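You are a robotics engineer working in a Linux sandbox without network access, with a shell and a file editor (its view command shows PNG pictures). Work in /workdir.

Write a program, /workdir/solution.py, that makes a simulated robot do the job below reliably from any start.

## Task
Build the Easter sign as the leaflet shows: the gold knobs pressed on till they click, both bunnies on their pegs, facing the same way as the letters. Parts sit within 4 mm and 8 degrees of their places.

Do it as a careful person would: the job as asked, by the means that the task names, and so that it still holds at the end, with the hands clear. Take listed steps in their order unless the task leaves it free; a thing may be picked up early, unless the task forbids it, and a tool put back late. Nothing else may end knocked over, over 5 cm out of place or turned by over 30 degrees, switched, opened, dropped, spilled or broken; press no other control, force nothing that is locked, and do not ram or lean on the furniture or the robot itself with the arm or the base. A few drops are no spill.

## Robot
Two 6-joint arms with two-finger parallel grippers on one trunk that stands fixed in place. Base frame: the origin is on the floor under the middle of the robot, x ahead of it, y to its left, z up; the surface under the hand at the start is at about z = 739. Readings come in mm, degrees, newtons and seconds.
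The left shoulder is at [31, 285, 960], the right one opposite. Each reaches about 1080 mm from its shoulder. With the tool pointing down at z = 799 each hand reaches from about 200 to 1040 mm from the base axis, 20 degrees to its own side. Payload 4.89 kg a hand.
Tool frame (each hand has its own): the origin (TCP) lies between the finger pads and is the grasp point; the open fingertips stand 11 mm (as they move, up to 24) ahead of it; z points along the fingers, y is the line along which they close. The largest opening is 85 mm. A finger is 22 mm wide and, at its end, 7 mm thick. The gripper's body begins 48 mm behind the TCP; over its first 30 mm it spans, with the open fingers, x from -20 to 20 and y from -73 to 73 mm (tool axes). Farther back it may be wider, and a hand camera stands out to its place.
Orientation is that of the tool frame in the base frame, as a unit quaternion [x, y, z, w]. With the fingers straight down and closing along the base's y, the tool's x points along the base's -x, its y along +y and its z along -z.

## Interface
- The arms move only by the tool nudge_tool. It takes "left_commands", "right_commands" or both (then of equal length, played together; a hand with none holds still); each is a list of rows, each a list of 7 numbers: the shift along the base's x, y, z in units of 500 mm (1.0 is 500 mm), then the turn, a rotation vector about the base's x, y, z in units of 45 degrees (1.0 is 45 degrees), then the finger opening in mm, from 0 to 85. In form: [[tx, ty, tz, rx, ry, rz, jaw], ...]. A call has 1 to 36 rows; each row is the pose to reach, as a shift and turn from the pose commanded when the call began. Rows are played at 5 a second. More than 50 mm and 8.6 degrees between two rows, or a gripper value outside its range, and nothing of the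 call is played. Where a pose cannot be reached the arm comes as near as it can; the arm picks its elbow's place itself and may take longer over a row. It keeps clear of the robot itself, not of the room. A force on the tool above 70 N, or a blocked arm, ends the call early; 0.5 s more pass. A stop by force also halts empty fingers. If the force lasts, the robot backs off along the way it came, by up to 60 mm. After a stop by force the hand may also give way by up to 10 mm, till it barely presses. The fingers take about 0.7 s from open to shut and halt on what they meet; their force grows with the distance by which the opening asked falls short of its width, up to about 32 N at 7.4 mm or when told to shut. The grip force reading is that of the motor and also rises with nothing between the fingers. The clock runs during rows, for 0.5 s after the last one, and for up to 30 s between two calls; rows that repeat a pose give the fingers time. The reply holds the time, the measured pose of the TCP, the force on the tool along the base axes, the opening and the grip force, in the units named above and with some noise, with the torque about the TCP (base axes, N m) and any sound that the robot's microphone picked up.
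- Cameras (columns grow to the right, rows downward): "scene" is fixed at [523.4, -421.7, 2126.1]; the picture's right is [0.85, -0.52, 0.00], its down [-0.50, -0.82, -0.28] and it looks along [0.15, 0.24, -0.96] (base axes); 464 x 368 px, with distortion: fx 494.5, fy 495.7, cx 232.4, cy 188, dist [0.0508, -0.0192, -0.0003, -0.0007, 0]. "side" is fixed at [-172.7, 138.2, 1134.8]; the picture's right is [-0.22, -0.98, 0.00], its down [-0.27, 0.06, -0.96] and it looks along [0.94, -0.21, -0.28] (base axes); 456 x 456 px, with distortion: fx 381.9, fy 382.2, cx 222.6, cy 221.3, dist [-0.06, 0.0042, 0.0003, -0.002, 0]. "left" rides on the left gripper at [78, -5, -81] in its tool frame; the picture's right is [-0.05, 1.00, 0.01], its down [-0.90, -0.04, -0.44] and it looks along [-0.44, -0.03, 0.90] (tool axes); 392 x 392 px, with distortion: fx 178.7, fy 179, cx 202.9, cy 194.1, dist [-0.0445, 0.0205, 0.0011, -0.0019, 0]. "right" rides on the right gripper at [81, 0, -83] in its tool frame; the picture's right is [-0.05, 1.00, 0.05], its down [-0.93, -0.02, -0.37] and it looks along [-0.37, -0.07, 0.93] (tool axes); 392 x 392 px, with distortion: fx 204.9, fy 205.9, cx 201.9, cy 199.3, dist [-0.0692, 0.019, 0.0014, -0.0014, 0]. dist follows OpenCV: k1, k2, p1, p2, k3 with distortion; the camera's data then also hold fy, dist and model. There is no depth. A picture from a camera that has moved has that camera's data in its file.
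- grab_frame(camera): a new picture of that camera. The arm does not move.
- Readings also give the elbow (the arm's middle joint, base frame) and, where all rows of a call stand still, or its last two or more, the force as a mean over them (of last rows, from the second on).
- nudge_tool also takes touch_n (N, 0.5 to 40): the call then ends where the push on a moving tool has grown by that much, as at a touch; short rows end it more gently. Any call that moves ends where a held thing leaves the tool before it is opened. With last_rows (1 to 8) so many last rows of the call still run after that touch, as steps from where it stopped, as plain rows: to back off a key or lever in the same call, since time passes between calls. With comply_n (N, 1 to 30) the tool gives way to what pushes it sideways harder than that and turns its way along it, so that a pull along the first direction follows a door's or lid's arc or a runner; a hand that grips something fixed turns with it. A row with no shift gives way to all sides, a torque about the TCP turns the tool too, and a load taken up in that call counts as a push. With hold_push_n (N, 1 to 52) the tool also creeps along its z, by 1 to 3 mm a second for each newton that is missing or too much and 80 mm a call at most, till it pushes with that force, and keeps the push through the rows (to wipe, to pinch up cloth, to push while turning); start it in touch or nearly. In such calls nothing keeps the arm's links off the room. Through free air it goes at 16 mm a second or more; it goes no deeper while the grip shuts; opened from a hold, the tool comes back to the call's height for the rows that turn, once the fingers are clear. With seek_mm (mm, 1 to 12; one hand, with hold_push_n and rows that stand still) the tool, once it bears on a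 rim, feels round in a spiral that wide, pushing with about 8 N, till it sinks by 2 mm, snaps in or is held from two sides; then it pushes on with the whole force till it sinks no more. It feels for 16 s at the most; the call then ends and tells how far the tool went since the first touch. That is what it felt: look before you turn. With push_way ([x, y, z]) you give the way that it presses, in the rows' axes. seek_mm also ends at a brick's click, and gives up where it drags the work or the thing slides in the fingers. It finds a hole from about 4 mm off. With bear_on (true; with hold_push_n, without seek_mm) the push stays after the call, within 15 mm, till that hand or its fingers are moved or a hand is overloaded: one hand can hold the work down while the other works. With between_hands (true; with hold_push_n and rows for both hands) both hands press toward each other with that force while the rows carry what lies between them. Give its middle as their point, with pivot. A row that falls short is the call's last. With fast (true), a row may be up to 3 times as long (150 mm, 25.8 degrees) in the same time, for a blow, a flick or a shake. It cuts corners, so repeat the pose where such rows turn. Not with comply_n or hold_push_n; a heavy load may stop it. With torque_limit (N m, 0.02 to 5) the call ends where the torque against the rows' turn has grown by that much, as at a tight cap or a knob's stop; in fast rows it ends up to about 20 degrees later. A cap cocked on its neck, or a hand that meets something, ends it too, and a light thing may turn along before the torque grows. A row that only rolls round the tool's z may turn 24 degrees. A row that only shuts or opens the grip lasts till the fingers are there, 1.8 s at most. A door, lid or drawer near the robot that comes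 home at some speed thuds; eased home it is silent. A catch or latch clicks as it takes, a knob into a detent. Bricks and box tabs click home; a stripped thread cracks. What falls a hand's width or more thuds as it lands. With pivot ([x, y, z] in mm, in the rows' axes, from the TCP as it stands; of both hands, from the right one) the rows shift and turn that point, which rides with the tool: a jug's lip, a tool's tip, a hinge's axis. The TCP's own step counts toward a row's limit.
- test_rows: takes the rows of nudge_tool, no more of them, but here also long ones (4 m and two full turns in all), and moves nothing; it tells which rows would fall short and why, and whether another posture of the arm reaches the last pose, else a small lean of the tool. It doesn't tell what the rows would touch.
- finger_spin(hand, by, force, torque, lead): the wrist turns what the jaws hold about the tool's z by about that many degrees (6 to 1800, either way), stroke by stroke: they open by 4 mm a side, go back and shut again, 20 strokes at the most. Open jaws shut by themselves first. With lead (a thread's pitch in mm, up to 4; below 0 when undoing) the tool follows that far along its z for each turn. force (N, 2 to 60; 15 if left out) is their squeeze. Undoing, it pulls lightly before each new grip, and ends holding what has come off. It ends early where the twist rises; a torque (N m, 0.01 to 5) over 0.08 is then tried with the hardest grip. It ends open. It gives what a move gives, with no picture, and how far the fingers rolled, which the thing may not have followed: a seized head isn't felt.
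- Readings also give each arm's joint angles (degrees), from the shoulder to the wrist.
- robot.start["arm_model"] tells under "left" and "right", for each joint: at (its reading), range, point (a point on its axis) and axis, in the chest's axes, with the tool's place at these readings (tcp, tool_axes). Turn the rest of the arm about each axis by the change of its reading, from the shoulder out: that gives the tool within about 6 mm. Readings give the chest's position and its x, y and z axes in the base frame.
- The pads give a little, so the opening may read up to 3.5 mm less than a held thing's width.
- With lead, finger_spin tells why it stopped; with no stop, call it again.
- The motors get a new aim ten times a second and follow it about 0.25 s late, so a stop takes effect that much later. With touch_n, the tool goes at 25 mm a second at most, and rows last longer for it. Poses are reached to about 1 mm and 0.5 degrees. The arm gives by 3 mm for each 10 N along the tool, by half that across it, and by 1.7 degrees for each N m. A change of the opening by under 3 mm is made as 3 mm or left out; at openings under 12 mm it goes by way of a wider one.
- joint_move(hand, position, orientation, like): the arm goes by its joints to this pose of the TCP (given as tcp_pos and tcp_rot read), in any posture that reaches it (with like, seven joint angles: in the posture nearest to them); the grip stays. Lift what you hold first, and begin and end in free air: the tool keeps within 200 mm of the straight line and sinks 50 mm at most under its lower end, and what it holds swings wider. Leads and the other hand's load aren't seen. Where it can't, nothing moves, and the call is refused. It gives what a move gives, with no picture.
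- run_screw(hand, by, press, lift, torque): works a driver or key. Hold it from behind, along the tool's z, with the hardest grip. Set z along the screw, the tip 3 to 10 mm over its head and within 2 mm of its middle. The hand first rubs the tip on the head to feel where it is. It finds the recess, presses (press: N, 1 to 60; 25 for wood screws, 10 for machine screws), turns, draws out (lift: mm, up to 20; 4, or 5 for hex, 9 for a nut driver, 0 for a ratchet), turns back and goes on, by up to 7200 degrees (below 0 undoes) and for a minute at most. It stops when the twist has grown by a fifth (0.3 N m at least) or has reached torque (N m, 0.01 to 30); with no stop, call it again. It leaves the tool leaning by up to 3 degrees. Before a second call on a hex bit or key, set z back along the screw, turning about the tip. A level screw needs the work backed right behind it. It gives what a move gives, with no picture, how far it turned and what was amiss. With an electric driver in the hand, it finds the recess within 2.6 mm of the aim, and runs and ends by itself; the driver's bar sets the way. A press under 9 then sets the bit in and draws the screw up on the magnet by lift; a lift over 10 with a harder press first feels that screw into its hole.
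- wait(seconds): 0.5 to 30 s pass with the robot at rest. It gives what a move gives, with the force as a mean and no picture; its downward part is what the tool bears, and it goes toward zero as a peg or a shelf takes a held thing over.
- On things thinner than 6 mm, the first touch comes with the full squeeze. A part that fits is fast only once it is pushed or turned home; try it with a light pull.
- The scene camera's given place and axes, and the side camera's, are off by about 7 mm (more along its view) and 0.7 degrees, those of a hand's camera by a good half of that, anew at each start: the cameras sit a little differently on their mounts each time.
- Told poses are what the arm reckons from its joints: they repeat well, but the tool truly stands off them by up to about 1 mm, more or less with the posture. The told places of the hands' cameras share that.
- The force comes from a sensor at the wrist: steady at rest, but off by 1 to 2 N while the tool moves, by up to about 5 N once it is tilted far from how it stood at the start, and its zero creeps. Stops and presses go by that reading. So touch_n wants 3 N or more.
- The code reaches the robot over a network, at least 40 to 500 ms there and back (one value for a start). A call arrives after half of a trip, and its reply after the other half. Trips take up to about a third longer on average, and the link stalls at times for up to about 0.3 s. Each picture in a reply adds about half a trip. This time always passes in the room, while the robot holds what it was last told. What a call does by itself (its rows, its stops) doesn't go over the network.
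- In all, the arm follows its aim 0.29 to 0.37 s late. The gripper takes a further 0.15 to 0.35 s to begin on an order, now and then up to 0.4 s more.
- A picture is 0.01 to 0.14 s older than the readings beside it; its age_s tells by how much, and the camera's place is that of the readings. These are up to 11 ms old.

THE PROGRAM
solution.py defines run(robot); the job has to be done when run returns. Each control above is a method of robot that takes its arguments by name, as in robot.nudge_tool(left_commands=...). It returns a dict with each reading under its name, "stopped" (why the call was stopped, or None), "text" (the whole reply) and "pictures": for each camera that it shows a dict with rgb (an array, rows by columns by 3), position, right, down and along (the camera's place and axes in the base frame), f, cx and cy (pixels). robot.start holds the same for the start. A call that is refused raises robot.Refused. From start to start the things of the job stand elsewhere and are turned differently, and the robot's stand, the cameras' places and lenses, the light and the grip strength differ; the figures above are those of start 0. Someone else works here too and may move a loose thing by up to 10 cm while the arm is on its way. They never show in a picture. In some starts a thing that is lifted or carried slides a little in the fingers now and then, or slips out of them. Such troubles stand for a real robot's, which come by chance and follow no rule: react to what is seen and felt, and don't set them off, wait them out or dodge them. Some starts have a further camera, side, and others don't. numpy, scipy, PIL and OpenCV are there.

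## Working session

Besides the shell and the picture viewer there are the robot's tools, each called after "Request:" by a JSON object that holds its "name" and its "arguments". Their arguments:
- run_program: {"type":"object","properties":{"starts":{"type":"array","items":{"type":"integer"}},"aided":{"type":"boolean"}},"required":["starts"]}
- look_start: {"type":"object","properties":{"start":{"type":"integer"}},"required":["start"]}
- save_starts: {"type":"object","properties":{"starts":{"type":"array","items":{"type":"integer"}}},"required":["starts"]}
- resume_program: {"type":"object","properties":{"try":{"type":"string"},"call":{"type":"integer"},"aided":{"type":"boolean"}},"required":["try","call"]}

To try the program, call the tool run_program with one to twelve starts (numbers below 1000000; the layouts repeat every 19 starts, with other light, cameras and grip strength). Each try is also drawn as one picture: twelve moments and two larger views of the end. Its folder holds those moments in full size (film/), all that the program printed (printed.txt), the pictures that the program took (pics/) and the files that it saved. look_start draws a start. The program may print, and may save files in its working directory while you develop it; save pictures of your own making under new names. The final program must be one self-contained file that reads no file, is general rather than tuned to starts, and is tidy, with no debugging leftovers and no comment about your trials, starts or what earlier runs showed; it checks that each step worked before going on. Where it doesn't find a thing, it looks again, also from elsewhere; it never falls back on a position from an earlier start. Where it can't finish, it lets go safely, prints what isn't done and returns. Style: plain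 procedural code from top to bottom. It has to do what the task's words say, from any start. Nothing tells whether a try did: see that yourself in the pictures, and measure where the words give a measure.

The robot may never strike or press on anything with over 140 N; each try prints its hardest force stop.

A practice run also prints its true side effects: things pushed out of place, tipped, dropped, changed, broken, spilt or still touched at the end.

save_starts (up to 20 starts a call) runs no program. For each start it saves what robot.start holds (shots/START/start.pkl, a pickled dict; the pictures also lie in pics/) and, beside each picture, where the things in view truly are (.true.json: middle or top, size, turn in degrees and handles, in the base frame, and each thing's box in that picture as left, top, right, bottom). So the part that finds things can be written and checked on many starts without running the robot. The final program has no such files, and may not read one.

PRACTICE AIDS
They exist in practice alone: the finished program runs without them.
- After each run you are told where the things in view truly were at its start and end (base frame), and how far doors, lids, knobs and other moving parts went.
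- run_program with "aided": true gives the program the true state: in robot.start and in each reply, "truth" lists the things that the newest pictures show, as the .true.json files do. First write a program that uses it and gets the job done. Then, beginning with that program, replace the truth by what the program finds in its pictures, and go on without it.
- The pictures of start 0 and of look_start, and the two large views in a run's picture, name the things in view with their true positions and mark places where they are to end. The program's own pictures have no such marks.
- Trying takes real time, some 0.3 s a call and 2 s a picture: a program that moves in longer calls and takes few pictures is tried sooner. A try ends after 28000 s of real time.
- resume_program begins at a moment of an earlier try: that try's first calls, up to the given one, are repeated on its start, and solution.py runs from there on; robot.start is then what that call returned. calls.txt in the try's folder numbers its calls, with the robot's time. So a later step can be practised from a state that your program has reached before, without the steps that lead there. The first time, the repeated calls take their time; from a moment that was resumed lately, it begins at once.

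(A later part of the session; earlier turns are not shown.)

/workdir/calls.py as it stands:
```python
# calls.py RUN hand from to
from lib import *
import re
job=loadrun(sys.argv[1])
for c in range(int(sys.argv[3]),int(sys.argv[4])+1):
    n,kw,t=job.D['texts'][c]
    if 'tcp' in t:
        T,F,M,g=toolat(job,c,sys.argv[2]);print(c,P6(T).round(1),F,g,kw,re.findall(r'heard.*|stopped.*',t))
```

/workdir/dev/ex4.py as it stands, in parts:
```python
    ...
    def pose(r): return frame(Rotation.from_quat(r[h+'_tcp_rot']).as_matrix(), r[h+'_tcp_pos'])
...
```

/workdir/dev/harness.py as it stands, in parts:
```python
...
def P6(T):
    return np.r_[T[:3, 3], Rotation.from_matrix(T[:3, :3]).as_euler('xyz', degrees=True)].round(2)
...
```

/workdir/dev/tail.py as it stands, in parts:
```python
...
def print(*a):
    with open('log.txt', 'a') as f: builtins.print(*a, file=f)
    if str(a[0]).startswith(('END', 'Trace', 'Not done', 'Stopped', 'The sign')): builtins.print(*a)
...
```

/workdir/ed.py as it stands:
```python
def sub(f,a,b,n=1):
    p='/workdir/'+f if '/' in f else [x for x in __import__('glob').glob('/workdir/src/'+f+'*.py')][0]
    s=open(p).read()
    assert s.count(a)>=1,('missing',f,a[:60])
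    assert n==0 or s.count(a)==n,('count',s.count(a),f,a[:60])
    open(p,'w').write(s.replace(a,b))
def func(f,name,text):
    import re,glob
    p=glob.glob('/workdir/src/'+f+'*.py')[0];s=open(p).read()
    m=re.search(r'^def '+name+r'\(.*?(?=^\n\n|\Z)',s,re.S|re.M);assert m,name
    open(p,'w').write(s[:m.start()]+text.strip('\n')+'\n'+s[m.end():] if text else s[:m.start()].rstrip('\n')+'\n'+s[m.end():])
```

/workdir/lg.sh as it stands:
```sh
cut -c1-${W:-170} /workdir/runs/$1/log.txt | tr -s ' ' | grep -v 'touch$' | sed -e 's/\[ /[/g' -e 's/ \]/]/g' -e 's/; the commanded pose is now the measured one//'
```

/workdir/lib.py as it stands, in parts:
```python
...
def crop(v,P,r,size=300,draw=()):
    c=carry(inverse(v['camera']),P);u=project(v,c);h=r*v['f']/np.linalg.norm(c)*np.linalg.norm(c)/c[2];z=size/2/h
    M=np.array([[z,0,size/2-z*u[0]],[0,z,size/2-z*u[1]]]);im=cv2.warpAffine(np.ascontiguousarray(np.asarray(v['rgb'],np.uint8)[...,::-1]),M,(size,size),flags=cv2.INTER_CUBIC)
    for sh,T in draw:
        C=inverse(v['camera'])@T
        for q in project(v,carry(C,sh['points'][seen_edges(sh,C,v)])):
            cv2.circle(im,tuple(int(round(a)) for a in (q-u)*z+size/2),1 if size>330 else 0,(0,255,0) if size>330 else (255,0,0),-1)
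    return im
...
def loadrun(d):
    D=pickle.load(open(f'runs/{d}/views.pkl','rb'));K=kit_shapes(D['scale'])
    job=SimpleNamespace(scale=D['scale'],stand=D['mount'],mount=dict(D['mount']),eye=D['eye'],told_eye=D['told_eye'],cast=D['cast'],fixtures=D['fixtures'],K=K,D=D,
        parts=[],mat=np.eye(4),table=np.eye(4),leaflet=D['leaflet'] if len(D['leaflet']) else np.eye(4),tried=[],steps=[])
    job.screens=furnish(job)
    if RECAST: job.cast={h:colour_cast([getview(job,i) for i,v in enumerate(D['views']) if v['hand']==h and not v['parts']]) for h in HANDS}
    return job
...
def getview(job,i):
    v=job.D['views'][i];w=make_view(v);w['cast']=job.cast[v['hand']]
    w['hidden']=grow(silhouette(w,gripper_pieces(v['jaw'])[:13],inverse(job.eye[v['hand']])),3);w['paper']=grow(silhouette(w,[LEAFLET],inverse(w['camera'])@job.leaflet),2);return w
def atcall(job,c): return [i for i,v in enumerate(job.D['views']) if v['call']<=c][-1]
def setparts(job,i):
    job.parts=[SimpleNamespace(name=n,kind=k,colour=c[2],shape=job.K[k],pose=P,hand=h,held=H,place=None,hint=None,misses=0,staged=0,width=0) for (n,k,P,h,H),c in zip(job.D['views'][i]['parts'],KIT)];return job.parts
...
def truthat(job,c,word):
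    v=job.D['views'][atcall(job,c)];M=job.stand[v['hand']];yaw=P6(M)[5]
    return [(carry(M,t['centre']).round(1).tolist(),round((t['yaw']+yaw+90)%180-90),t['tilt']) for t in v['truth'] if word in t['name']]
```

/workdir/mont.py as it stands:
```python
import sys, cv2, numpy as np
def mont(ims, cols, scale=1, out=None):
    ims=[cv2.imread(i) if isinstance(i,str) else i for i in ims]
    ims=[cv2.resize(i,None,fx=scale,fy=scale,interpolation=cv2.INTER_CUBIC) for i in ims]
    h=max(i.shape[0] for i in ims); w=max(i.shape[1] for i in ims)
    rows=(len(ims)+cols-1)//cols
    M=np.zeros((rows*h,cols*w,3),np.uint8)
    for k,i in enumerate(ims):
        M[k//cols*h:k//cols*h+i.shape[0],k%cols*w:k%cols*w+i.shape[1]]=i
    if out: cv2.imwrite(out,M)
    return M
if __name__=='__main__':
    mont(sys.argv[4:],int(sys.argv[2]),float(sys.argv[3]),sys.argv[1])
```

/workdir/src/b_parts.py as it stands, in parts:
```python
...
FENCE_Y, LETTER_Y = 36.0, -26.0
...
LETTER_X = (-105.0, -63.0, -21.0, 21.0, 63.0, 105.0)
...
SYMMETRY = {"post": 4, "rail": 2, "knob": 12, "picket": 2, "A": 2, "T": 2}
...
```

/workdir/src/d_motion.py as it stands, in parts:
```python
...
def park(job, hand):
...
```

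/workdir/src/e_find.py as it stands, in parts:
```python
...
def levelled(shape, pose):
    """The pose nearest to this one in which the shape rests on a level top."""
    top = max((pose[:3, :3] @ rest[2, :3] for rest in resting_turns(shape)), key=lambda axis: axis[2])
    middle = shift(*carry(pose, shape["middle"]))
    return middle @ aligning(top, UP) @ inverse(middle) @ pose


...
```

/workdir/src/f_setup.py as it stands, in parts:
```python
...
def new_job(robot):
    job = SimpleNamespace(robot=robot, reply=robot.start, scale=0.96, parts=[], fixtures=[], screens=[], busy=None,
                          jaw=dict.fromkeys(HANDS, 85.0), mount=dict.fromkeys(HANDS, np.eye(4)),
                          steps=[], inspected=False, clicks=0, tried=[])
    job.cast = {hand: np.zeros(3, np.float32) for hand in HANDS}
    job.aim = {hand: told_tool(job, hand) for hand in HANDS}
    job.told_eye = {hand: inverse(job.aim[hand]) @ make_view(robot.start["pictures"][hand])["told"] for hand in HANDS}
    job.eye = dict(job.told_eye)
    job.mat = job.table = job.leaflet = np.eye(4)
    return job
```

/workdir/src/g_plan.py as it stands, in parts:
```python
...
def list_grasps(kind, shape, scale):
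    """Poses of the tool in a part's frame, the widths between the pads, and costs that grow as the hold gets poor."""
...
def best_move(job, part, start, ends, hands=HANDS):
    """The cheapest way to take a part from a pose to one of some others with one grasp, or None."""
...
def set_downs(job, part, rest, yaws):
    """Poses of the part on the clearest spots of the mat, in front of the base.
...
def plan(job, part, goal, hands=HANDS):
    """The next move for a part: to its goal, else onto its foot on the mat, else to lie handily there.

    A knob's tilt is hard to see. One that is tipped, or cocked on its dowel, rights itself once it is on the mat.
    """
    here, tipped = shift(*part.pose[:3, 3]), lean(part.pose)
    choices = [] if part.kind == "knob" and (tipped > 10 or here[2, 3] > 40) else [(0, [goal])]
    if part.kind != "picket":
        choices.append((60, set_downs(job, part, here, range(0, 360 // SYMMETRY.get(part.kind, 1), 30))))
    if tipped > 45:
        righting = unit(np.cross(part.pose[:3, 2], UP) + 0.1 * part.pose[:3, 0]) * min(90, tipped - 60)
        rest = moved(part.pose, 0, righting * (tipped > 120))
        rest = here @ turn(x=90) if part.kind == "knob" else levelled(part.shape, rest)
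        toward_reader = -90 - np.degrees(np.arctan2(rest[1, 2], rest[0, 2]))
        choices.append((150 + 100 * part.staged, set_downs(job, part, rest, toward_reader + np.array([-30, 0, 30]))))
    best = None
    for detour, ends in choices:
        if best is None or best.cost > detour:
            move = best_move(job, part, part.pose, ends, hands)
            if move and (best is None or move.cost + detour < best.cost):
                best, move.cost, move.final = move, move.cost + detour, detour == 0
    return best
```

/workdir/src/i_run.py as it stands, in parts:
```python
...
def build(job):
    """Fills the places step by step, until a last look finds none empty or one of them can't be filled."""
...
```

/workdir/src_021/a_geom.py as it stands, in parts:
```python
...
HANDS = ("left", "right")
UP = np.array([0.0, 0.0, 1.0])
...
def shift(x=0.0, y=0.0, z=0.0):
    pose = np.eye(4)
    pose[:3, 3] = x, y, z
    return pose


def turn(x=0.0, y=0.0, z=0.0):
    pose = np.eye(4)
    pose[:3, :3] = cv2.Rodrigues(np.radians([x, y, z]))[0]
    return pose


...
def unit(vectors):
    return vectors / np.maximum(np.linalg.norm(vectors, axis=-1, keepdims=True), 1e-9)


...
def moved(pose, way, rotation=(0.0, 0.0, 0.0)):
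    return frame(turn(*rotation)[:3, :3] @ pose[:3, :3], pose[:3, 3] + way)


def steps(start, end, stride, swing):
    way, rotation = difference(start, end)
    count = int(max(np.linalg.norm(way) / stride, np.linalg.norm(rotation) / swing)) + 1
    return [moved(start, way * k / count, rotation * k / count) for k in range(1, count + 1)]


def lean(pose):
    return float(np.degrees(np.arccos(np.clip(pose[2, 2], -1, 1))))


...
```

```bash
cd /workdir && export OMP_NUM_THREADS=1 OPENBLAS_NUM_THREADS=1; sh lg.sh 022_start81 | awk '/^knob/{p=1} /^picket/{p=0} p' | cut -c1-170; sh lg.sh 022_start76 | grep -A14 '# 366' | cut -c1-170; sh lg.sh 022_start76 | grep '^beige'; python3 -c "
from lib import *
job=loadrun('022_start76')
for c in (60,360,380,437): print(c,truthat(job,c,'beige'),[P6(p.pose) for p in setparts(job,atcall(job,c)) if 'beige' in p.name and p.pose is not None])
"
```

```text
knob right 31 True [104.63 -176.38 -25.88 0. 0. 0.] # 168
 still knob 1 0.82 [0.6 0.]
 still knob 1 0.73 [1.4 0.1]
 gap 0.2 [-0.63 -0.26 1.28] [0.21 0.09 -0.01 0.11 -0. 0.18]
 hold 176 [(0.61, [-0.1, 0.0, -0.1, -0.0]), (0.79, [1.9, 0.0, -2.5, -0.0])] False
 short 0 [0.62 -0.05 1.17 -0.04 -0.13 -0.14] [0.31 -0.08 2.1]
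 #178 heard: snap
 push 22 [-131.97 37.31 88.59 -179.95 0.71 -60.14] [0.46 -0.21 16.86]
 => [2.28 -0.19 -1.43 -0.05 -0.71 -0.14] True
 refit knob True 0.82 [0.5 0.]
knob right 14 True [159.27 -158.36 -25.54 0. 0. 0.] # 190
 still knob 1 0.83 [0.6 0.]
 still knob 1 0.79 [1.1 0.]
 gap 0.2 [0.44 0.48 0.89] [-0.61 0.15 0.13 -0.1 -0.01 -0.02]
 #196 stopped in row 12 (right hand): the held thing left the tool
Trouble: the knob has slipped
 search knob 0.8 [185.32 -178.3 -22.91 0. 0. 0.] 211
 refit knob True 0.71 [16.9 152.]
knob right 196 False [181.8 -176.34 -6.47 165.97 24.43 120.78] # 220
 still knob 1 0.73 [0.6 0.2]
 still knob 1 0.62 [0.7 0.2]
 gap 0.2 [0.08 -0.3 0.85] [0.31 0.2 0.13 -0.15 -0.08 0.03]
 hold 228 [(0.54, [0.1, 0.2, 0.1, 0.0]), (0.64, [3.6, 0.1, -4.9, 0.0])] False
 refit knob True 0.05 [12.6 120.1]
 search knob 0.59 [211.94 -222.86 -23.31 0. 0. 0.] 241
 refit knob True 0.76 [15.2 123.6]
knob right 280 False [213.02 -229.58 -9.73 -123.8 -5.23 9.78] # 250
 still knob 1 0.73 [1.3 0.]
 still knob 1 0.72 [1.4 0.]
 gap 0.2 [0.26 0.23 1.03] [-0.63 -0.44 -0.66 0.17 0.03 -0.06]
 hold 258 [(0.61, [0.4, 0.1, 0.3, 0.0]), (0.69, [1.7, 0.1, -1.6, 0.0])] False
 refit knob True 0.05 [10.8 138.5]
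 search knob 0.71 [-8.33 -214.54 -22.79 0. 0. 0.] 272
 refit knob True 0.69 [16.8 153.7]
knob right 398 False [-11.47 -216.61 -6.42 -163.51 20.75 -103.29] # 281
 still knob 1 0.68 [0.4 0.1]
 still knob 1 0.6 [0.6 0.2]
 gap -0.1 [-1.07 0.93 1.63] [0.09 -0.43 -0.9 0.18 0.04 -0.12]
 hold 289 [(0.51, [-0.2, 0.1, -0.2, -0.0]), (0.6, [-3.6, 0.2, 4.8, 0.0])] False
 refit knob True 0.04 [11.4 120.]
 search knob 0.69 [-3.2 -214.31 -22.78 0. 0. 0.] 302
 refit knob True 0.65 [16.5 156.1]
knob right 501 False [-5.29 -216.79 -6.55 -161.42 15.36 -78.99] # 311
 still knob 1 0.67 [0.7 0.1]
 still knob 1 0.66 [0.5 0.2]
 gap 0.2 [0.41 0.38 0.83] [-0.52 0.02 0.64 0.05 0.22 0.01]
 hold 319 [(0.55, [-0.6, 0.2, -0.5, 0.0]), (0.65, [3.0, 0.0, -5.9, 0.0])] False
 refit knob True 0.04 [12.7 120.]
 search knob 0.66 [-2.29 -215.82 -22.88 0. 0. 0.] 332
 refit knob True 0.68 [16.7 152.4]
knob right 596 False [-4.47 -218.88 -6.61 -156.33 14.67 -63.11] # 341
 still knob 1 0.67 [0.5 0.2]
 still knob 1 0.68 [0.8 0.1]
 gap 0.2 [0.55 -0.19 1.01] [0.43 -0.2 -0.61 -0.14 0. 0.09]
 hold 349 [(0.64, [-0.3, 0.1, -0.2, 0.0]), (0.64, [0.0, 0.1, -0.7, 0.0])] False
 refit knob True 0.67 [4.7 116.3]
knob right 129 False [4.11 -188.33 -14.82 86.75 -25.24 -23.89] # 362
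 still knob 1 0.82 [0.6 0.]
 still knob 1 0.76 [1.4 0.1]
 gap 0.2 [-0.5 -0.29 -0.02] [0.11 0.26 0.12 -0.32 -0.15 -0.14]
 hold 370 [(0.64, [0.3, 0.1, 0.2, -0.0]), (0.76, [2.0, 0.0, -1.9, 0.0])] False
 refit knob True 0.8 [4.2 150.3]
knob right 14 True [119.1 -201.16 -25.61 0. 0. 0.] # 384
 still knob 1 0.84 [0.7 0.]
 still knob 1 0.75 [1.4 0.1]
 gap 0.2 [-0.9 -0.26 0.26] [0.49 0.65 -0.8 0.03 0.36 0.05]
 hold 392 [(0.57, [0.0, -0.0, 0.0, -0.0]), (0.72, [3.2, -0.0, -4.2, 0.0])] False
 short 0 [0.7 -0.02 1.33 0.07 -0.08 0.11] [0.26 0.62 2.1]
 #394 heard: snap
 push 22 [131.25 36.42 89.18 179.8 0.29 -89.66] [0.32 -0.24 16.91]
 => [1.35 0.47 -1.77 0.2 -0.65 0.34] True
 refit picket True 0.8 [0.1 0.5]
orange R right 33 True [247.36 -88.59 -23.98 0. 0. -179.73] # 366
 still orange R 1 0.68 [0.5 0.2]
 still orange R 1 0.78 [0.2 0.4]
 gap 0.1 [0.25 -0.02 0.88] [-0.1 -0.62 0.27 0.18 -0.1 -0.04]
 hold 379 [(0.67, [-0.3, 0.4, -0.2, 0.0]), (0.67, [-0.5, 0.4, 0.3, 0.4])] False
 short 0 [-0.21 0.31 0.22 -0.08 0.19 -0.01] [-0.28 -0.05 1.8]
 refit orange R True 0.61 [0.9 0.3]
 refit beige bunny False 0.23 [0.8 1.6]
 search beige bunny 0.43 [335.65 61.2 -33.49 2.14 6.67 144.99] 389
 search beige bunny 0.32 [341. 97.12 -28.78 -26.48 -10.97 -84.96] 395
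 search beige bunny 0.45 [170.89 44.16 -13.65 3.44 0.33 36.82] 401
 search beige bunny 0.74 [140.29 -195.37 -21.66 1.29 -1.51 134.56] 437
 => [-0.94 0.48 0.6 0. 0. 0.13] True
 refit pink E True 0.65 [0.4 0.1]
pink E right 142 False [378.59 97.18 -31.9 -0. 0. -7.74] # 441
beige bunny right 35 True [141.19 -195.66 -21.78 0. 0. 133.27] # 580
60 [([144.5, -192.7, 4.8], 39, 0)] []
360 [([144.5, -192.7, 4.8], 39, 0)] [array([ 141.01, -195.31,  -22.72,    0.  ,    0.  ,  134.3 ])]
380 [([144.5, -192.7, 4.8], 39, 0)] [array([ 141.01, -195.31,  -22.72,    0.  ,    0.  ,  134.3 ])]
437 [([144.5, -192.7, 4.8], 39, 0)] []
```

```bash
cd /workdir && cat mkres.py; export OMP_NUM_THREADS=1 OPENBLAS_NUM_THREADS=1; rm -f v/a.png; python3 -c "
from lib import *
job=loadrun('022_start81');ims=[]
for c,P in ((213,(182,-176,-14)),(215,(182,-176,-14)),(217,(182,-176,-14)),(219,(182,-176,-14)),(355,(4,-188,-14)),(357,(4,-188,-14)),(359,(4,-188,-14)),(361,(4,-188,-14))):
    ims.append(crop(getview(job,atcall(job,c)),P,30,200))
cv2.imwrite('v/a.png',np.vstack([np.hstack(ims[:4]),np.hstack(ims[4:])]))
"
```

```text
# mkres.py RUN CALL [extra dev files]: solution.py that rebuilds the job state at that call and runs body(job)
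import base64,os
from lib import *
job=loadrun(sys.argv[1]);i=atcall(job,int(sys.argv[2]));D=job.D
k=min(i+1,len(D['views'])-1)
S=dict(stand=job.stand,eye=job.eye,told_eye=job.told_eye,scale=job.scale,cast=job.cast,fixtures=job.fixtures,leaflet=D['leaflet'],parts=D['views'][k]['parts'],busy=D['views'][i]['hand'])
print('resume at call',D['views'][i]['call'])
open('dev/res.py','w').write('''
import base64
def body(job):
    build(job); park(job, job.busy); print('END left', [p.name for s in job.steps for p in vacant(job, s)])
def _run(robot):
    S = pickle.loads(base64.b64decode(%r)); P = S.pop('parts'); K = kit_shapes(S['scale'])
    job = SimpleNamespace(robot=robot, reply=robot.start, mount=dict(S['stand']), troubles=0, clicks=0, tried=[], **S); JOB.append(job)
    job.mat = job.table = np.eye(4); job.screens = furnish(job)
    job.jaw = {h: min(85., opening(job, h)) for h in HANDS}; job.aim = {h: told_tool(job, h) for h in HANDS}
    job.grasps = {k: list_grasps(k, K[k], job.scale) for k in GRIPS}
    job.parts = [SimpleNamespace(name=n, kind=k, colour=c[2], shape=K[k], pose=T, hand=None, held=None, place=None, hint=None, misses=0,staged=0, width=0) for (n, k, T, h, H), c in zip(P, KIT)]
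    job.steps = list_steps(job, ['pink E','yellow A','green S','blue T','purple E','orange R'], ['black bunny','beige bunny'])
    for pl in sum(job.steps, []):
        for p in job.parts:
            if p.name == pl.name and is_at(p, pl.goal): p.place = pl
    body(job)
'''%base64.b64encode(pickle.dumps(S)))
os.system('python3 build.py res.py '+' '.join(sys.argv[3:]))
```

View /workdir/v/a.png

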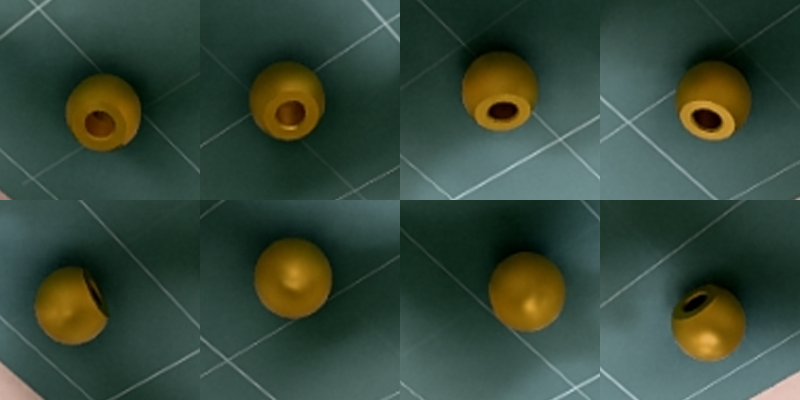

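```bash
cd /workdir && export OMP_NUM_THREADS=1 OPENBLAS_NUM_THREADS=1; cat > e4.py <<'EOF'
from ed import *
sub('g_','''    A knob's tilt is hard to see. One that is tipped, or cocked on its dowel, rights itself once it is on the mat.
''','''    A knob's tilt is hard to see. One that is tipped, or cocked on its dowel, rights itself once it is on the mat.
    One that lies hole up is first laid on its side in a letter's slot, whose edges keep it from rolling back.
''')
sub('g_','''    if tipped > 45:
''','''    if part.kind == "knob" and tipped > 100:
        on_side = [turn(x=angle) @ shift(*-part.shape["middle"]) for angle in (-90, 90)]
        slots = [shift(*np.multiply((x, LETTER_Y, 16), job.scale)) for x in LETTER_X[1::3]]
        choices.append((100 + 120 * part.staged, [slot @ rest for slot in slots for rest in on_side]))
    if tipped > 45:
''')
sub('./mkres.py','''    build(job); park(job, job.busy); print(''','''    globals()['new_job'] = lambda robot: job; RUN(job.robot); print(''')
sub('./mkres.py','import base64\ndef body','import base64\nRUN = _run\ndef body')
sub('./mkres.py','troubles=0','inspected=False')
EOF
python3 e4.py; cat > dev/upto3.py <<'EOF'
_body = body
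def inspect(job): pass
def body(job):
    job.steps = job.steps[:3]; _body(job)
EOF
python3 mkres.py 022_start81 211 upto3.py; python3 -c "
from lib import *
job=loadrun('022_start81');job.shapes=job.K
job.grasps = {k: list_grasps(k, job.K[k], job.scale) for k in ['knob']}
for c in (223,253,284):
  for p in setparts(job,atcall(job,c)):
    if p.kind=='knob' and lean(p.pose)>45:
        t=time.time();m=plan(job,p,shift(132,36,63));print(P6(p.pose),m.cost,m.hand,P6(m.end),lean(m.start@m.grasp),lean(m.end@m.grasp),time.time()-t)
        p.pose=moved(m.end,-7*UP);p.staged=1;m=plan(job,p,shift(132,36,63));print('  ',m.cost,m.hand,P6(m.end),lean(m.start@m.grasp),lean(m.end@m.grasp),time.time()-t)
"
```

```text
1922 lines
resume at call 210
[ 181.8  -176.34   -6.47  165.97   24.43  120.78] 148.53626644364965 right [ 62.72 -35.69  15.93 -90.   -90.     0.  ] 162.9168133248334 135.00000000000003 0.3690817356109619
   267.5711328876405 right [  34.77 -190.63  -10.19  120.     90.      0.  ] 180.0 180.0 1.0611670017242432
[ 213.02 -229.58   -9.73 -123.8    -5.23    9.78] 127.09593311049545 right [ 62.72 -35.69  15.93 -90.    90.     0.  ] 160.51032181420013 165.00000000000003 0.3038182258605957
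   267.5711328876405 right [  34.77 -190.63  -10.19  120.     90.      0.  ] 180.0 180.0 1.0133633613586426
[ -11.47 -216.61   -6.42 -163.51   20.75 -103.29] 146.877852638144 right [ 62.72 -35.69  15.93 -90.    90.     0.  ] 145.99631193269244 150.0 0.12018752098083496
   267.5711328876405 right [  34.77 -190.63  -10.19  120.     90.      0.  ] 180.0 180.0 0.8401305675506592
```

```bash
cd /workdir && export OMP_NUM_THREADS=1 OPENBLAS_NUM_THREADS=1; cat > e5.py <<'EOF'
from ed import *
sub('g_','''    if part.kind == "knob" and tipped > 100:
''','''    if part.kind == "knob" and tipped > 45:
        choices.append((80, set_downs(job, part, here @ turn(x=20), range(0, 360, 45))))
    if part.kind == "knob" and tipped > 100:
''')
EOF
grep -c 'turn(x=20)' src/g_plan.py || python3 e5.py; sed -n '/^def plan/,$p' src/g_plan.py; python3 mkres.py 022_start81 211 upto3.py; python3 -c "
from lib import *
job=loadrun('022_start81');job.shapes=job.K
job.grasps = {k: list_grasps(k, job.K[k], job.scale) for k in ['knob']}
for c in (223,253,284):
  for p in setparts(job,atcall(job,c)):
    if p.kind=='knob' and lean(p.pose)>45:
        t=time.time();m=plan(job,p,shift(132,36,63));print(P6(p.pose),m.cost,m.hand,P6(m.end),lean(m.start@m.grasp),lean(m.end@m.grasp),time.time()-t)
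        p.pose=moved(m.end,-7*UP);p.staged=1;m=plan(job,p,shift(132,36,63));print('  ',m.cost,m.hand,P6(m.end),lean(m.start@m.grasp),lean(m.end@m.grasp),time.time()-t) if m else print(None)
"
```

```text
0
def plan(job, part, goal, hands=HANDS):
    """The next move for a part: to its goal, else onto its foot on the mat, else to lie handily there.

    A knob's tilt is hard to see. One that is tipped, or cocked on its dowel, rights itself once it is on the mat.
    One that lies hole up is first laid on its side in a letter's slot, whose edges keep it from rolling back.
    """
    here, tipped = shift(*part.pose[:3, 3]), lean(part.pose)
    choices = [] if part.kind == "knob" and (tipped > 10 or here[2, 3] > 40) else [(0, [goal])]
    if part.kind != "picket":
        choices.append((60, set_downs(job, part, here, range(0, 360 // SYMMETRY.get(part.kind, 1), 30))))
    if part.kind == "knob" and tipped > 45:
        choices.append((80, set_downs(job, part, here @ turn(x=20), range(0, 360, 45))))
    if part.kind == "knob" and tipped > 100:
        on_side = [turn(x=angle) @ shift(*-part.shape["middle"]) for angle in (-90, 90)]
        slots = [shift(*np.multiply((x, LETTER_Y, 16), job.scale)) for x in LETTER_X[1::3]]
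        choices.append((100 + 120 * part.staged, [slot @ rest for slot in slots for rest in on_side]))
    if tipped > 45:
        righting = unit(np.cross(part.pose[:3, 2], UP) + 0.1 * part.pose[:3, 0]) * min(90, tipped - 60)
        rest = moved(part.pose, 0, righting * (tipped > 120))
        rest = here @ turn(x=90) if part.kind == "knob" else levelled(part.shape, rest)
        toward_reader = -90 - np.degrees(np.arctan2(rest[1, 2], rest[0, 2]))
        choices.append((150 + 100 * part.staged, set_downs(job, part, rest, toward_reader + np.array([-30, 0, 30]))))
    best = None
    for detour, ends in choices:
        if best is None or best.cost > detour:
            move = best_move(job, part, part.pose, ends, hands)
            if move and (best is None or move.cost + detour < best.cost):
                best, move.cost, move.final = move, move.cost + detour, detour == 0
    return best
1924 lines
resume at call 210
[ 181.8  -176.34   -6.47  165.97   24.43  120.78] 148.53626644364965 right [ 62.72 -35.69  15.93 -90.   -90.     0.  ] 162.9168133248334 135.00000000000003 0.6933979988098145
   146.79391320084983 right [ 149.34 -202.47  -18.93  -10.31   17.23   58.43] 165.00000000000003 121.95923600912573 2.0862793922424316
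[ 213.02 -229.58   -9.73 -123.8    -5.23    9.78] 127.09593311049545 right [ 62.72 -35.69  15.93 -90.    90.     0.  ] 160.51032181420013 165.00000000000003 1.6769309043884277
   146.79391320084983 right [ 149.34 -202.47  -18.93  -10.31   17.23   58.43] 165.00000000000003 121.95923600912573 3.0993053913116455
[ -11.47 -216.61   -6.42 -163.51   20.75 -103.29] 146.877852638144 right [ 62.72 -35.69  15.93 -90.    90.     0.  ] 145.99631193269244 150.0 0.6193482875823975
   146.79391320084983 right [ 149.34 -202.47  -18.93  -10.31   17.23   58.43] 165.00000000000003 121.95923600912573 2.0585713386535645
```

Request:
{"name": "resume_program", "arguments": {"try": "022_start81", "call": 210, "aided": true}}

```text
start 81: the program ran to its end; ended at 832 s after 164 calls; force stops 0; side effects: none; picture: runs/023_start81/film.png
truly, at the start (base frame, mm): fence post middle [748.0, 214.0, 785.0], turned 92.0 degrees; fence post middle [683.0, 218.0, 785.0], turned -99.0 degrees; fence rail middle [533.0, -117.0, 754.0], turned 80.0 degrees; fence picket middle [750.0, 129.0, 800.0], turned -94.0 degrees; fence picket middle [705.0, 132.0, 800.0], turned -94.0 degrees; fence picket middle [660.0, 134.0, 800.0], turned -94.0 degrees; fence picket middle [616.0, 137.0, 800.0], turned -94.0 degrees; fence picket middle [557.0, 131.0, 800.0], turned -105.0 degrees; pink letter middle [640.0, -399.0, 772.0], turned -95.0 degrees; yellow letter middle [810.0, -435.0, 740.0], turned 110.0 degrees; green letter middle [787.0, -406.0, 750.0], turned 170.0 degrees; blue letter middle [778.0, -501.0, 764.0], turned 106.0 degrees; purple letter middle [483.0, -497.0, 772.0], turned 48.0 degrees; orange letter middle [502.0, -441.0, 772.0], turned 131.0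 degrees; black bunny middle [438.0, -424.0, 771.0], turned 101.0 degrees; beige bunny middle [474.0, 119.0, 771.0], turned 35.0 degrees
truly, at the end (base frame, mm): fence post middle [720.0, -7.0, 797.0], turned 86.0 degrees; fence post middle [704.0, -270.0, 797.0], turned -93.0 degrees; fence rail middle [712.0, -139.0, 826.0], turned 86.0 degrees; fence picket middle [750.0, 129.0, 800.0], turned -94.0 degrees; fence picket middle [705.0, 132.0, 800.0], turned -94.0 degrees; fence picket middle [660.0, 134.0, 800.0], turned -94.0 degrees; fence picket middle [616.0, 137.0, 800.0], turned -94.0 degrees; fence picket middle [557.0, 131.0, 800.0], turned -105.0 degrees; pink letter middle [640.0, -399.0, 772.0], turned -95.0 degrees; yellow letter middle [810.0, -435.0, 740.0], turned 110.0 degrees; green letter middle [787.0, -406.0, 750.0], turned 170.0 degrees; blue letter middle [778.0, -501.0, 764.0], turned 106.0 degrees; purple letter middle [483.0, -497.0, 772.0], turned 48.0 degrees; orange letter middle [502.0, -441.0, 772.0], turned 131.0 degrees; black bunny middle [438.0, -424.0, 771.0], turned 101.0 degrees; beige bunny middle [474.0, 119.0, 771.0], turned 35.0 degrees
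The sign is built.
END left []
END calls 165 pics 53 robot time 832.1 real 275
```

```bash
cd /workdir && sh lg.sh 023_start81 | cut -c1-170
```

```text
 refit knob True 0.71 [16.9 150.8]
knob right 147 False [181.2 -177.64 -6.53 175.53 28.92 162.8] # 10
 still knob 1 0.85 [0.4 0.]
 still knob 1 0.82 [1.4 0.1]
 gap 0.2 [-0.32 -0.14 0.13] [-0. 0.45 -0.4 -0. -0.01 -0.15]
 hold 19 [(0.66, [-0.1, 0.1, -0.1, -0.0]), (0.68, [0.6, 0.2, -1.0, -0.0])] False
 refit knob True 0.72 [2.6 92.5]
knob right 242 False [62.18 -33.8 12.39 -112.95 0.26 -0.39] # 32
 still knob 1 0.72 [0.7 0.]
 still knob 1 0.57 [1.4 0.1]
 gap 0.2 [0.21 0.31 0.61] [-0.09 0.13 -0.06 0.28 0.09 -0.11]
 hold 40 [(0.47, [-0.3, -0.0, -0.2, -0.0]), (0.64, [2.6, 0.0, -4.0, 0.0])] False
 refit knob True 0.71 [3.8 83.6]
knob right 362 False [59.77 -34.09 10.96 -103.15 6.67 -8.41] # 53
 still knob 1 0.7 [0.2 0.]
 still knob 1 0.65 [1. 0.1]
 gap 0.2 [0.44 0.06 0.29] [-0.2 -0.19 -0.21 0.04 0.08 -0.14]
 hold 62 [(0.55, [-0.3, -0.0, -0.2, -0.0]), (0.59, [0.6, -0.0, -1.4, -0.0])] False
 refit knob True 0.7 [2.8 100.5]
knob right 477 False [63.7 -33.72 11.84 -111.38 -6.87 10.06] # 75
 still knob 1 0.72 [0.8 0.]
 still knob 1 0.61 [1.4 0.]
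 gap 0.6 [-0.4 -0.23 0.41] [0.1 -0.24 0.12 -0.05 0.16 -0.2]
 hold 83 [(0.58, [0.1, -0.0, 0.1, -0.0]), (0.71, [1.3, 0.0, -1.7, -0.0])] False
 refit knob True 0.05 [11.3 104.4]
 search knob 0.61 [22.63 -216.15 -22.2 0. 0. 0.] 97
 refit knob True 0.7 [17.1 173.1]
knob right 610 False [23.38 -215.62 -5.12 175.88 -5.59 -107.22] # 106
 still knob 1 0.77 [0.6 0.1]
 still knob 1 0.61 [0.8 0.2]
 gap 0.2 [0.81 -0.45 0.62] [0.64 -0.1 0. -0.12 0.08 -0.02]
 hold 115 [(0.6, [0.7, 0.2, 0.6, 0.0]), (0.6, [1.0, 0.2, 0.2, 0.0])] False
 refit knob True 0.74 [1.9 124.8]
knob right 132 False [113.23 -190.4 -15.04 84.18 34.77 31.58] # 129
 still knob 1 0.83 [0.7 0.]
 still knob 1 0.8 [1.4 0.]
 gap 0.2 [-1.2 -0.65 0.88] [-0.1 0.12 0.14 0.22 -0.07 -0.26]
 hold 137 [(0.73, [-0.0, 0.1, -0.0, -0.0]), (0.77, [1.2, 0.0, -1.4, -0.0])] False
 refit knob True 0.81 [5.5 30.]
knob right 14 True [62.38 -197.37 -25.65 0. 0. 0.] # 151
 still knob 1 0.78 [1.9 0.1]
 still knob 1 0.77 [1.5 0.]
 gap -0.1 [-0.54 0.06 0.69] [-1.03 -0.73 0.3 -0.26 0.02 0.07]
 hold 159 [(0.51, [-0.5, 0.1, -0.4, -0.0]), (0.71, [1.5, -0.0, -3.0, 0.0])] False
 short 0 [0.47 0.12 1.68 -0.03 -0.09 0.01] [0.7 0.05 2.3]
 #161 heard: snap
 push 22 [131.21 37.96 88.48 -179.98 0.53 -89.88] [0.66 -0.55 16.87]
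 => [1.77 0.3 0.08 -0.02 -0.55 0.12] True
The sign is built.
END left []
END calls 165 pics 53 robot time 832.1 real 275
```

```bash
cd /workdir && export OMP_NUM_THREADS=1 OPENBLAS_NUM_THREADS=1; rm -f v/a.png; python3 -c "
from lib import *
RECAST=False
import lib;lib.RECAST=False
job=loadrun('023_start81');ims=[]
for c in (25,27,29,31,46,48,50,52):
    ims.append(crop(getview(job,atcall(job,c)),(62,-26,9),26,220))
cv2.imwrite('v/a.png',np.vstack([np.hstack(ims[:4]),np.hstack(ims[4:])]))
"; python3 calls.py 023_start81 right 17 23 2>&1 | cut -c1-120
```

```text
Traceback (most recent call last):
  File "/workdir/calls.py", line 4, in <module>
    job=loadrun(sys.argv[1])
  File "/workdir/lib.py", line 34, in loadrun
    if RECAST: job.cast={h:colour_cast([getview(job,i) for i,v in enumerate(D['views']) if v['hand']==h and not v['parts
                           ~~~~~~~~~~~^^^^^^^^^^^^^^^^^^^^^^^^^^^^^^^^^^^^^^^^^^^^^^^^^^^^^^^^^^^^^^^^^^^^^^^^^^^^^^^^^^
  File "/workdir/src/f_setup.py", line 95, in colour_cast
    mat = tones(np.vstack([rgb[shown] for rgb, shown in (glance(view, view["smooth"], points) for view in views)]))
                ~~~~~~~~~^^^^^^^^^^^^^^^^^^^^^^^^^^^^^^^^^^^^^^^^^^^^^^^^^^^^^^^^^^^^^^^^^^^^^^^^^^^^^^^^^^^^^^^^^
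ValueError: need at least one array to concatenate
```

View /workdir/v/a.png

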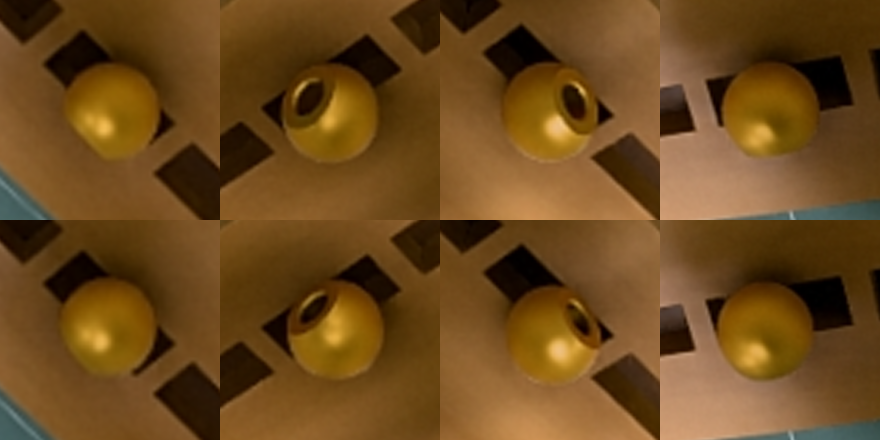

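```bash
cd /workdir && export OMP_NUM_THREADS=1 OPENBLAS_NUM_THREADS=1; cat > e6.py <<'EOF'
from ed import *
func('g_','plan','''def knob_stations(job, part, goal):
    """Where a knob may go next, each set of poses with a cost for the detour.

    Its tilt is hard to see, but one that leans a little rights itself on the mat. One that lies hole up
    is first laid on its side, best in a letter's slot, whose edges keep it from rolling back.
    """
    here, tipped = shift(*part.pose[:3, 3]), lean(part.pose)
    choices = [(0, [goal])] if tipped < 10 and here[2, 3] < 40 else []
    choices.append((60, set_downs(job, part, here, [0])))
    if tipped > 45:
        slots = [shift(*np.multiply((x, LETTER_Y, 16), job.scale)) @ turn(z=yaw)
                 for x in LETTER_X[1::3] for yaw in (0, 180)]
        choices.append((80, set_downs(job, part, here @ turn(x=20), range(0, 360, 45))))
        choices += [(2 * angle, [slot @ turn(x=angle) @ shift(*-part.shape["middle"]) for slot in slots])
                    for angle in (70, 100) if angle < tipped - 15]
        choices.append((300, set_downs(job, part, here @ turn(x=90), (-30, 0, 30))))
    return choices


def part_stations(job, part, goal):
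    """Where any other part may go next: to its goal, else onto its foot on the mat, else to lie handily there."""
    here, tipped = shift(*part.pose[:3, 3]), lean(part.pose)
    choices = [(0, [goal])]
    if part.kind != "picket":
        choices.append((60, set_downs(job, part, here, range(0, 360 // SYMMETRY.get(part.kind, 1), 30))))
    if tipped > 45:
        righting = unit(np.cross(part.pose[:3, 2], UP) + 0.1 * part.pose[:3, 0]) * min(90, tipped - 60)
        rest = levelled(part.shape, moved(part.pose, 0, righting * (tipped > 120)))
        toward_reader = -90 - np.degrees(np.arctan2(rest[1, 2], rest[0, 2]))
        choices.append((150 + 100 * part.staged, set_downs(job, part, rest, toward_reader + np.array([-30, 0, 30]))))
    return choices


def plan(job, part, goal, hands=HANDS):
    """The best next move for a part on the way to its goal, or None."""
    best = None
    for detour, ends in (knob_stations if part.kind == "knob" else part_stations)(job, part, goal):
        if best is None or best.cost > detour:
            move = best_move(job, part, part.pose, ends, hands)
            if move and (best is None or move.cost + detour < best.cost):
                best, move.cost, move.final = move, move.cost + detour, detour == 0
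    return best
''')
sub('./lib.py',"if RECAST: job","if RECAST and not D['views'][0]['parts']: job")
EOF
python3 e6.py; python3 mkres.py 022_start81 211 upto3.py
```

```text
1937 lines
resume at call 210
```

Request:
{"name": "resume_program", "arguments": {"try": "022_start81", "call": 210, "aided": true}}

```text
start 81: the program ran to its end; ended at 887 s after 204 calls; force stops 0; side effects: none; picture: runs/024_start81/film.png
truly, at the start (base frame, mm): fence post middle [748.0, 214.0, 785.0], turned 92.0 degrees; fence post middle [683.0, 218.0, 785.0], turned -99.0 degrees; fence rail middle [533.0, -117.0, 754.0], turned 80.0 degrees; fence picket middle [750.0, 129.0, 800.0], turned -94.0 degrees; fence picket middle [705.0, 132.0, 800.0], turned -94.0 degrees; fence picket middle [660.0, 134.0, 800.0], turned -94.0 degrees; fence picket middle [616.0, 137.0, 800.0], turned -94.0 degrees; fence picket middle [557.0, 131.0, 800.0], turned -105.0 degrees; pink letter middle [640.0, -399.0, 772.0], turned -95.0 degrees; yellow letter middle [810.0, -435.0, 740.0], turned 110.0 degrees; green letter middle [787.0, -406.0, 750.0], turned 170.0 degrees; blue letter middle [778.0, -501.0, 764.0], turned 106.0 degrees; purple letter middle [483.0, -497.0, 772.0], turned 48.0 degrees; orange letter middle [502.0, -441.0, 772.0], turned 131.0 degrees; black bunny middle [438.0, -424.0, 771.0], turned 101.0 degrees; beige bunny middle [474.0, 119.0, 771.0], turned 35.0 degrees
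truly, at the end (base frame, mm): fence post middle [719.0, -7.0, 797.0], turned 86.0 degrees; fence post middle [699.0, -270.0, 797.0], turned -94.0 degrees; fence rail middle [710.0, -139.0, 826.0], turned 86.0 degrees; fence picket middle [750.0, 129.0, 800.0], turned -94.0 degrees; fence picket middle [705.0, 132.0, 800.0], turned -94.0 degrees; fence picket middle [660.0, 134.0, 800.0], turned -94.0 degrees; fence picket middle [616.0, 137.0, 800.0], turned -94.0 degrees; fence picket middle [557.0, 131.0, 800.0], turned -105.0 degrees; pink letter middle [640.0, -399.0, 772.0], turned -95.0 degrees; yellow letter middle [810.0, -435.0, 740.0], turned 110.0 degrees; green letter middle [787.0, -406.0, 750.0], turned 170.0 degrees; blue letter middle [778.0, -501.0, 764.0], turned 106.0 degrees; purple letter middle [483.0, -497.0, 772.0], turned 48.0 degrees; orange letter middle [502.0, -441.0, 772.0], turned 131.0 degrees; black bunny middle [438.0, -424.0, 771.0], turned 101.0 degrees; beige bunny middle [474.0, 119.0, 771.0], turned 35.0 degrees
The sign is built.
END left []
END calls 205 pics 68 robot time 887.4 real 364
```

```bash
cd /workdir && sh lg.sh 024_start81 | grep -v 'still\|gap' | cut -c1-170
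```

```text
 refit knob True 0.71 [16.9 150.8]
knob right 203 False [181.25 -177.69 -6.56 175.53 28.92 162.8] # 10
 hold 19 [(0.61, [-0.6, -0.0, -0.5, 0.0]), (0.67, [0.4, 0.0, -1.8, 0.0])] False
 slid base 0 539 1194
bench [-0.54 -2.22 -0. 0. 0. -0.81] [0.13 -0.02 -0. -0. 0. 0.02]
 refit knob True 0.7 [6.8 97.6]
knob right 174 False [62.64 -33.52 12.26 -112.95 0.26 -0.39] # 50
 hold 58 [(0.65, [0.1, 0.0, 0.0, -0.0]), (0.69, [0.9, 0.0, -1.0, -0.0])] False
 refit knob True 0.74 [10.7 109.]
knob right 14 True [63.17 -27.84 -1.29 0. 0. 0.] # 71
 hold 79 [(0.55, [-0.1, 0.0, -0.1, 0.0]), (0.59, [1.2, -0.1, -1.4, 0.0])] False
 short 0 [0.73 0. 13.06 0.03 0.02 0.15] [-0.24 0.49 1.1]
 hold 82 [(0.52, [-1.7, -0.2, 0.0, 0.0]), (0.52, [-1.7, -0.2, 0.0, 0.0])] True
 short 0 [0.28 -0.25 10.05 0.03 0.01 0.16] [0.6 0.05 1.4]
 hold 85 [(0.53, [-0.2, -0.3, 0.0, 0.0]), (0.53, [-0.2, -0.3, 0.0, 0.0])] True
 short 2 [-2.4 -0.37 9.51 0.03 0. 0.16] [0.3 0.03 1.8]
 hold 88 [(0.5, [0.6, -0.2, -0.0, 0.0]), (0.43, [-0.2, -0.2, 0.0, 0.0])] False
 short 2 [0.63 0.48 10.27 0.03 0.01 0.15] [-0.08 -0.3 1.3]
 hold 91 [(0.52, [-0.4, -0.2, 0.0, 0.0]), (0.52, [-0.4, -0.2, 0.0, 0.0])] True
 short 1.8 [1.1 2.09 9.93 0.03 0.02 0.16] [0.08 0.21 1.8]
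 hold 94 [(0.51, [-0.0, -0.3, 0.0, 0.0]), (0.51, [-0.0, -0.3, 0.0, 0.0])] True
 short 1.8 [0.61 -0.83 9.97 0.04 0.02 0.16] [0.77 0.46 1.]
 hold 97 [(0.5, [0.1, -0.3, -0.0, 0.0]), (0.49, [-0.2, -0.4, 0.0, 0.0])] False
 hold 99 [(0.53, [-0.6, 0.1, -0.5, -0.0]), (0.68, [3.0, 0.0, -4.4, -0.0])] False
Trouble: the knob didn't go in
 refit knob True 0.18 [3.9 113.3]
 search knob 0.72 [71.43 -193.52 -22.78 0. 0. 0.] 112
knob right 14 True [71.43 -193.52 -22.78 0. 0. 0.] # 112
 hold 120 [(0.61, [0.8, 0.5, 0.7, 0.0]), (0.67, [3.5, 0.6, -3.5, -0.0])] False
 short 0 [0.39 0.04 11.75 -0.08 0.05 -0.07] [-0.11 0.1 1.4]
 hold 123 [(0.44, [-4.6, 0.4, 0.0, -0.0]), (0.42, [-4.8, 0.4, 0.0, -0.0])] False
 short 0 [0.18 -0.55 9.84 -0.07 0.05 -0.06] [0.5 -0.06 0.8]
 hold 126 [(0.46, [-0.2, 0.4, 0.0, -0.0]), (0.46, [-0.2, 0.4, 0.0, -0.0])] True
 short 2 [-1.66 0.15 9.4 -0.06 0.03 -0.07] [0.58 0.25 1.6]
 hold 129 [(0.47, [0.4, 0.4, -0.0, 0.0]), (0.45, [0.1, 0.3, -0.0, 0.0])] False
 short 2 [1.01 0.03 10.23 -0.08 0.05 -0.08] [0.32 -0.27 1.7]
 hold 132 [(0.44, [-0.2, 0.3, 0.0, 0.0]), (0.44, [-0.2, 0.3, 0.0, 0.0])] True
 short 1.8 [0.86 2.23 10. -0.07 0.06 -0.08] [0.19 0.12 1.1]
 hold 135 [(0.45, [-0.1, 0.4, 0.0, 0.0]), (0.45, [-0.1, 0.4, 0.0, 0.0])] True
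 short 1.8 [0.15 -1.18 10. -0.07 0.05 -0.07] [0.4 0.03 1.1]
 hold 138 [(0.45, [-0.1, 0.4, 0.0, 0.0]), (0.45, [-0.1, 0.4, 0.0, 0.0])] True
 short 4 [-4.32 -0.88 8.75 -0.07 0.04 -0.07] [0.11 1.21 0.7]
 hold 141 [(0.45, [1.2, 0.4, -0.0, 0.0]), (0.42, [0.5, 0.3, -0.0, 0.0])] False
 short 4 [3.86 -0.04 11.35 -0.06 0.03 -0.07] [0.9 -0.03 1.5]
 hold 144 [(0.43, [-1.0, 0.4, 0.0, 0.0]), (0.43, [-1.0, 0.4, 0.0, 0.0])] True
 hold 146 [(0.4, [-0.4, 0.5, -0.4, 0.0]), (0.63, [3.7, 0.9, -5.2, -0.0])] False
Trouble: the knob didn't go in
 refit knob True 0.76 [15.5 124.]
knob right 135 False [54.19 -198.48 -13.28 148.76 82.97 144.9] # 159
 hold 167 [(0.71, [0.2, 0.1, 0.2, -0.0]), (0.77, [1.5, 0.2, -1.5, 0.0])] False
 refit knob True 0.73 [4.5 179.1]
knob right 14 True [35. -197.28 -25.25 0. 0. 0.] # 181
 hold 189 [(0.49, [-0.2, -0.0, -0.2, -0.0]), (0.72, [3.0, 0.0, -3.9, -0.0])] False
 short 0 [0.26 0.16 1.85 -0.19 -0.12 0.03] [0.53 -0.36 0.8]
 push 22 [130.89 36.94 87.05 -179.93 0.42 -89.97] [0.75 -0.5 15.42]
 refit knob True 0.78 [4.3 90.]
 => [0.7 -0.11 1.35 0. 0. -90.] True
 #202 heard: snap
 push 20 [130.94 37.96 105.89 -180. 0.24 -82.21] [0.23 -0.33 15.62]
The sign is built.
END left []
END calls 205 pics 68 robot time 887.4 real 364
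```

```bash
cd /workdir && export OMP_NUM_THREADS=1 OPENBLAS_NUM_THREADS=1; python3 calls.py 024_start81 right 12 24 2>&1 | cut -c1-120;  python3 calls.py 023_start81 right 17 23 2>&1 | cut -c1-120; python3 calls.py 022_start81 right 227 232 2>&1 | cut -c1-120; python3 calls.py 022_start81 right 348 353 2>&1 | cut -c1-120; rm -f v/a.png; python3 -c "
from lib import *
job=loadrun('024_start81');ims=[]
for c in (43,45,47,49,64,66,68,70):
    ims.append(crop(getview(job,atcall(job,c)),(62,-26,9),26,200))
for c in (105,107,109,111):
    ims.append(crop(getview(job,atcall(job,c)),(71,-193,-14),26,200))
cv2.imwrite('v/a.png',np.vstack([np.hstack(ims[:4]),np.hstack(ims[4:8]),np.hstack(ims[8:])]))
"
```

```text
12 [ 197.6 -177.3   41.5  175.4  -31.   168.2] [2.0, 0.0, -0.1] 42.1 {} []
14 [ 197.  -176.8    2.1  175.4  -31.   168.2] [1.6, -0.4, 0.1] 42.1 {'touch_n': 6} []
16 [ 197.  -176.8    2.2  175.4  -31.   168.2] [1.4, -0.4, -0.2] 22.3 {} []
17 [ 197.  -176.3   42.2  175.4  -31.   168.2] [1.8, -0.4, -1.6] 22.3 {'touch_n': 6} []
18 [ 63.7 -38.1  52.1 179.9  50.  -89.2] [1.6, -2.6, -2.7] 22.3 {} []
20 [ 63.7 -38.2  21.6 179.9  50.1 -89.2] [3.5, -2.8, -1.2] 22.3 {'touch_n': 4} ["stopped in row 15 (right hand): the for
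21 [ 63.6 -38.1  20.3 179.9  50.  -89.2] [2.4, -2.7, -7.8] 43.9 {} []
22 [ 63.2 -38.2  80.4 179.8  50.1 -89.2] [1.4, -3.2, -3.5] 42.1 {} []
23 [ 63.2 -38.1  80.5 179.9  50.1 -89.2] [1.3, -3.4, -3.4] 85.3 {} []
24 [ 33.5  -5.8  94.3 173.9 -10.2 136.2] [0.2, -0.8, -0.9] 85.3 {} []
17 [ 194.3 -181.2   41.9  175.3  -30.9  167.5] [0.8, -0.4, -0.5] 22.3 {'touch_n': 6} []
18 [ 62.2 -36.4  56.  179.9  30.1 -89.9] [1.4, -1.7, -1.6] 22.3 {} []
20 [ 62.5 -36.1  26.7 179.9  30.2 -89.8] [1.2, -1.6, -1.1] 22.3 {'touch_n': 4} ["stopped in row 15 (right hand): the for
21 [ 62.5 -36.1  26.7 179.9  30.1 -89.9] [1.1, -1.7, -1.6] 42.1 {} []
22 [ 62.4 -35.8  86.8 179.9  30.1 -89.9] [1.0, -2.3, -2.2] 42.1 {} []
23 [ 62.4 -35.8  86.7 179.9  30.1 -89.9] [0.9, -2.4, -2.4] 85.0 {} []
227 [ 208.3 -185.3   27.  -179.8  -44.9  -89.9] [0.3, 1.4, 1.6] 22.3 {} []
229 [ 209.3 -185.2   -0.3 -179.9  -44.9  -89.9] [0.1, 1.4, 2.0] 22.3 {'touch_n': 4} ["stopped in row 13 (right hand): th
230 [ 209.3 -185.2   -0.3 -179.8  -44.9  -90. ] [0.0, 1.1, 1.6] 42.5 {} []
231 [ 209.  -185.5   59.8 -179.8  -44.9  -90. ] [0.2, 1.5, 0.7] 42.5 {} []
232 [ 209.1 -185.5   59.6 -179.8  -44.9  -90. ] [0.1, 1.5, 0.8] 85.3 {} []
348 [  -0.2 -189.9   29.9 -179.8  -30.   -90.1] [0.0, 0.9, 1.7] 22.3 {} []
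350 [  -0.6 -189.3    2.  -179.8  -30.   -90.1] [-0.4, 0.8, 1.0] 22.3 {'touch_n': 4} ["stopped in row 14 (right hand): t
351 [  -0.6 -189.3    2.  -179.8  -30.   -90.1] [-0.4, 0.7, 1.0] 42.5 {} []
352 [  -0.4 -189.6   61.9 -179.8  -30.   -90.1] [0.0, -0.5, -0.1] 42.5 {} []
353 [  -0.4 -189.6   61.9 -179.8  -30.   -90.1] [0.1, -0.3, 0.3] 85.3 {} []
```

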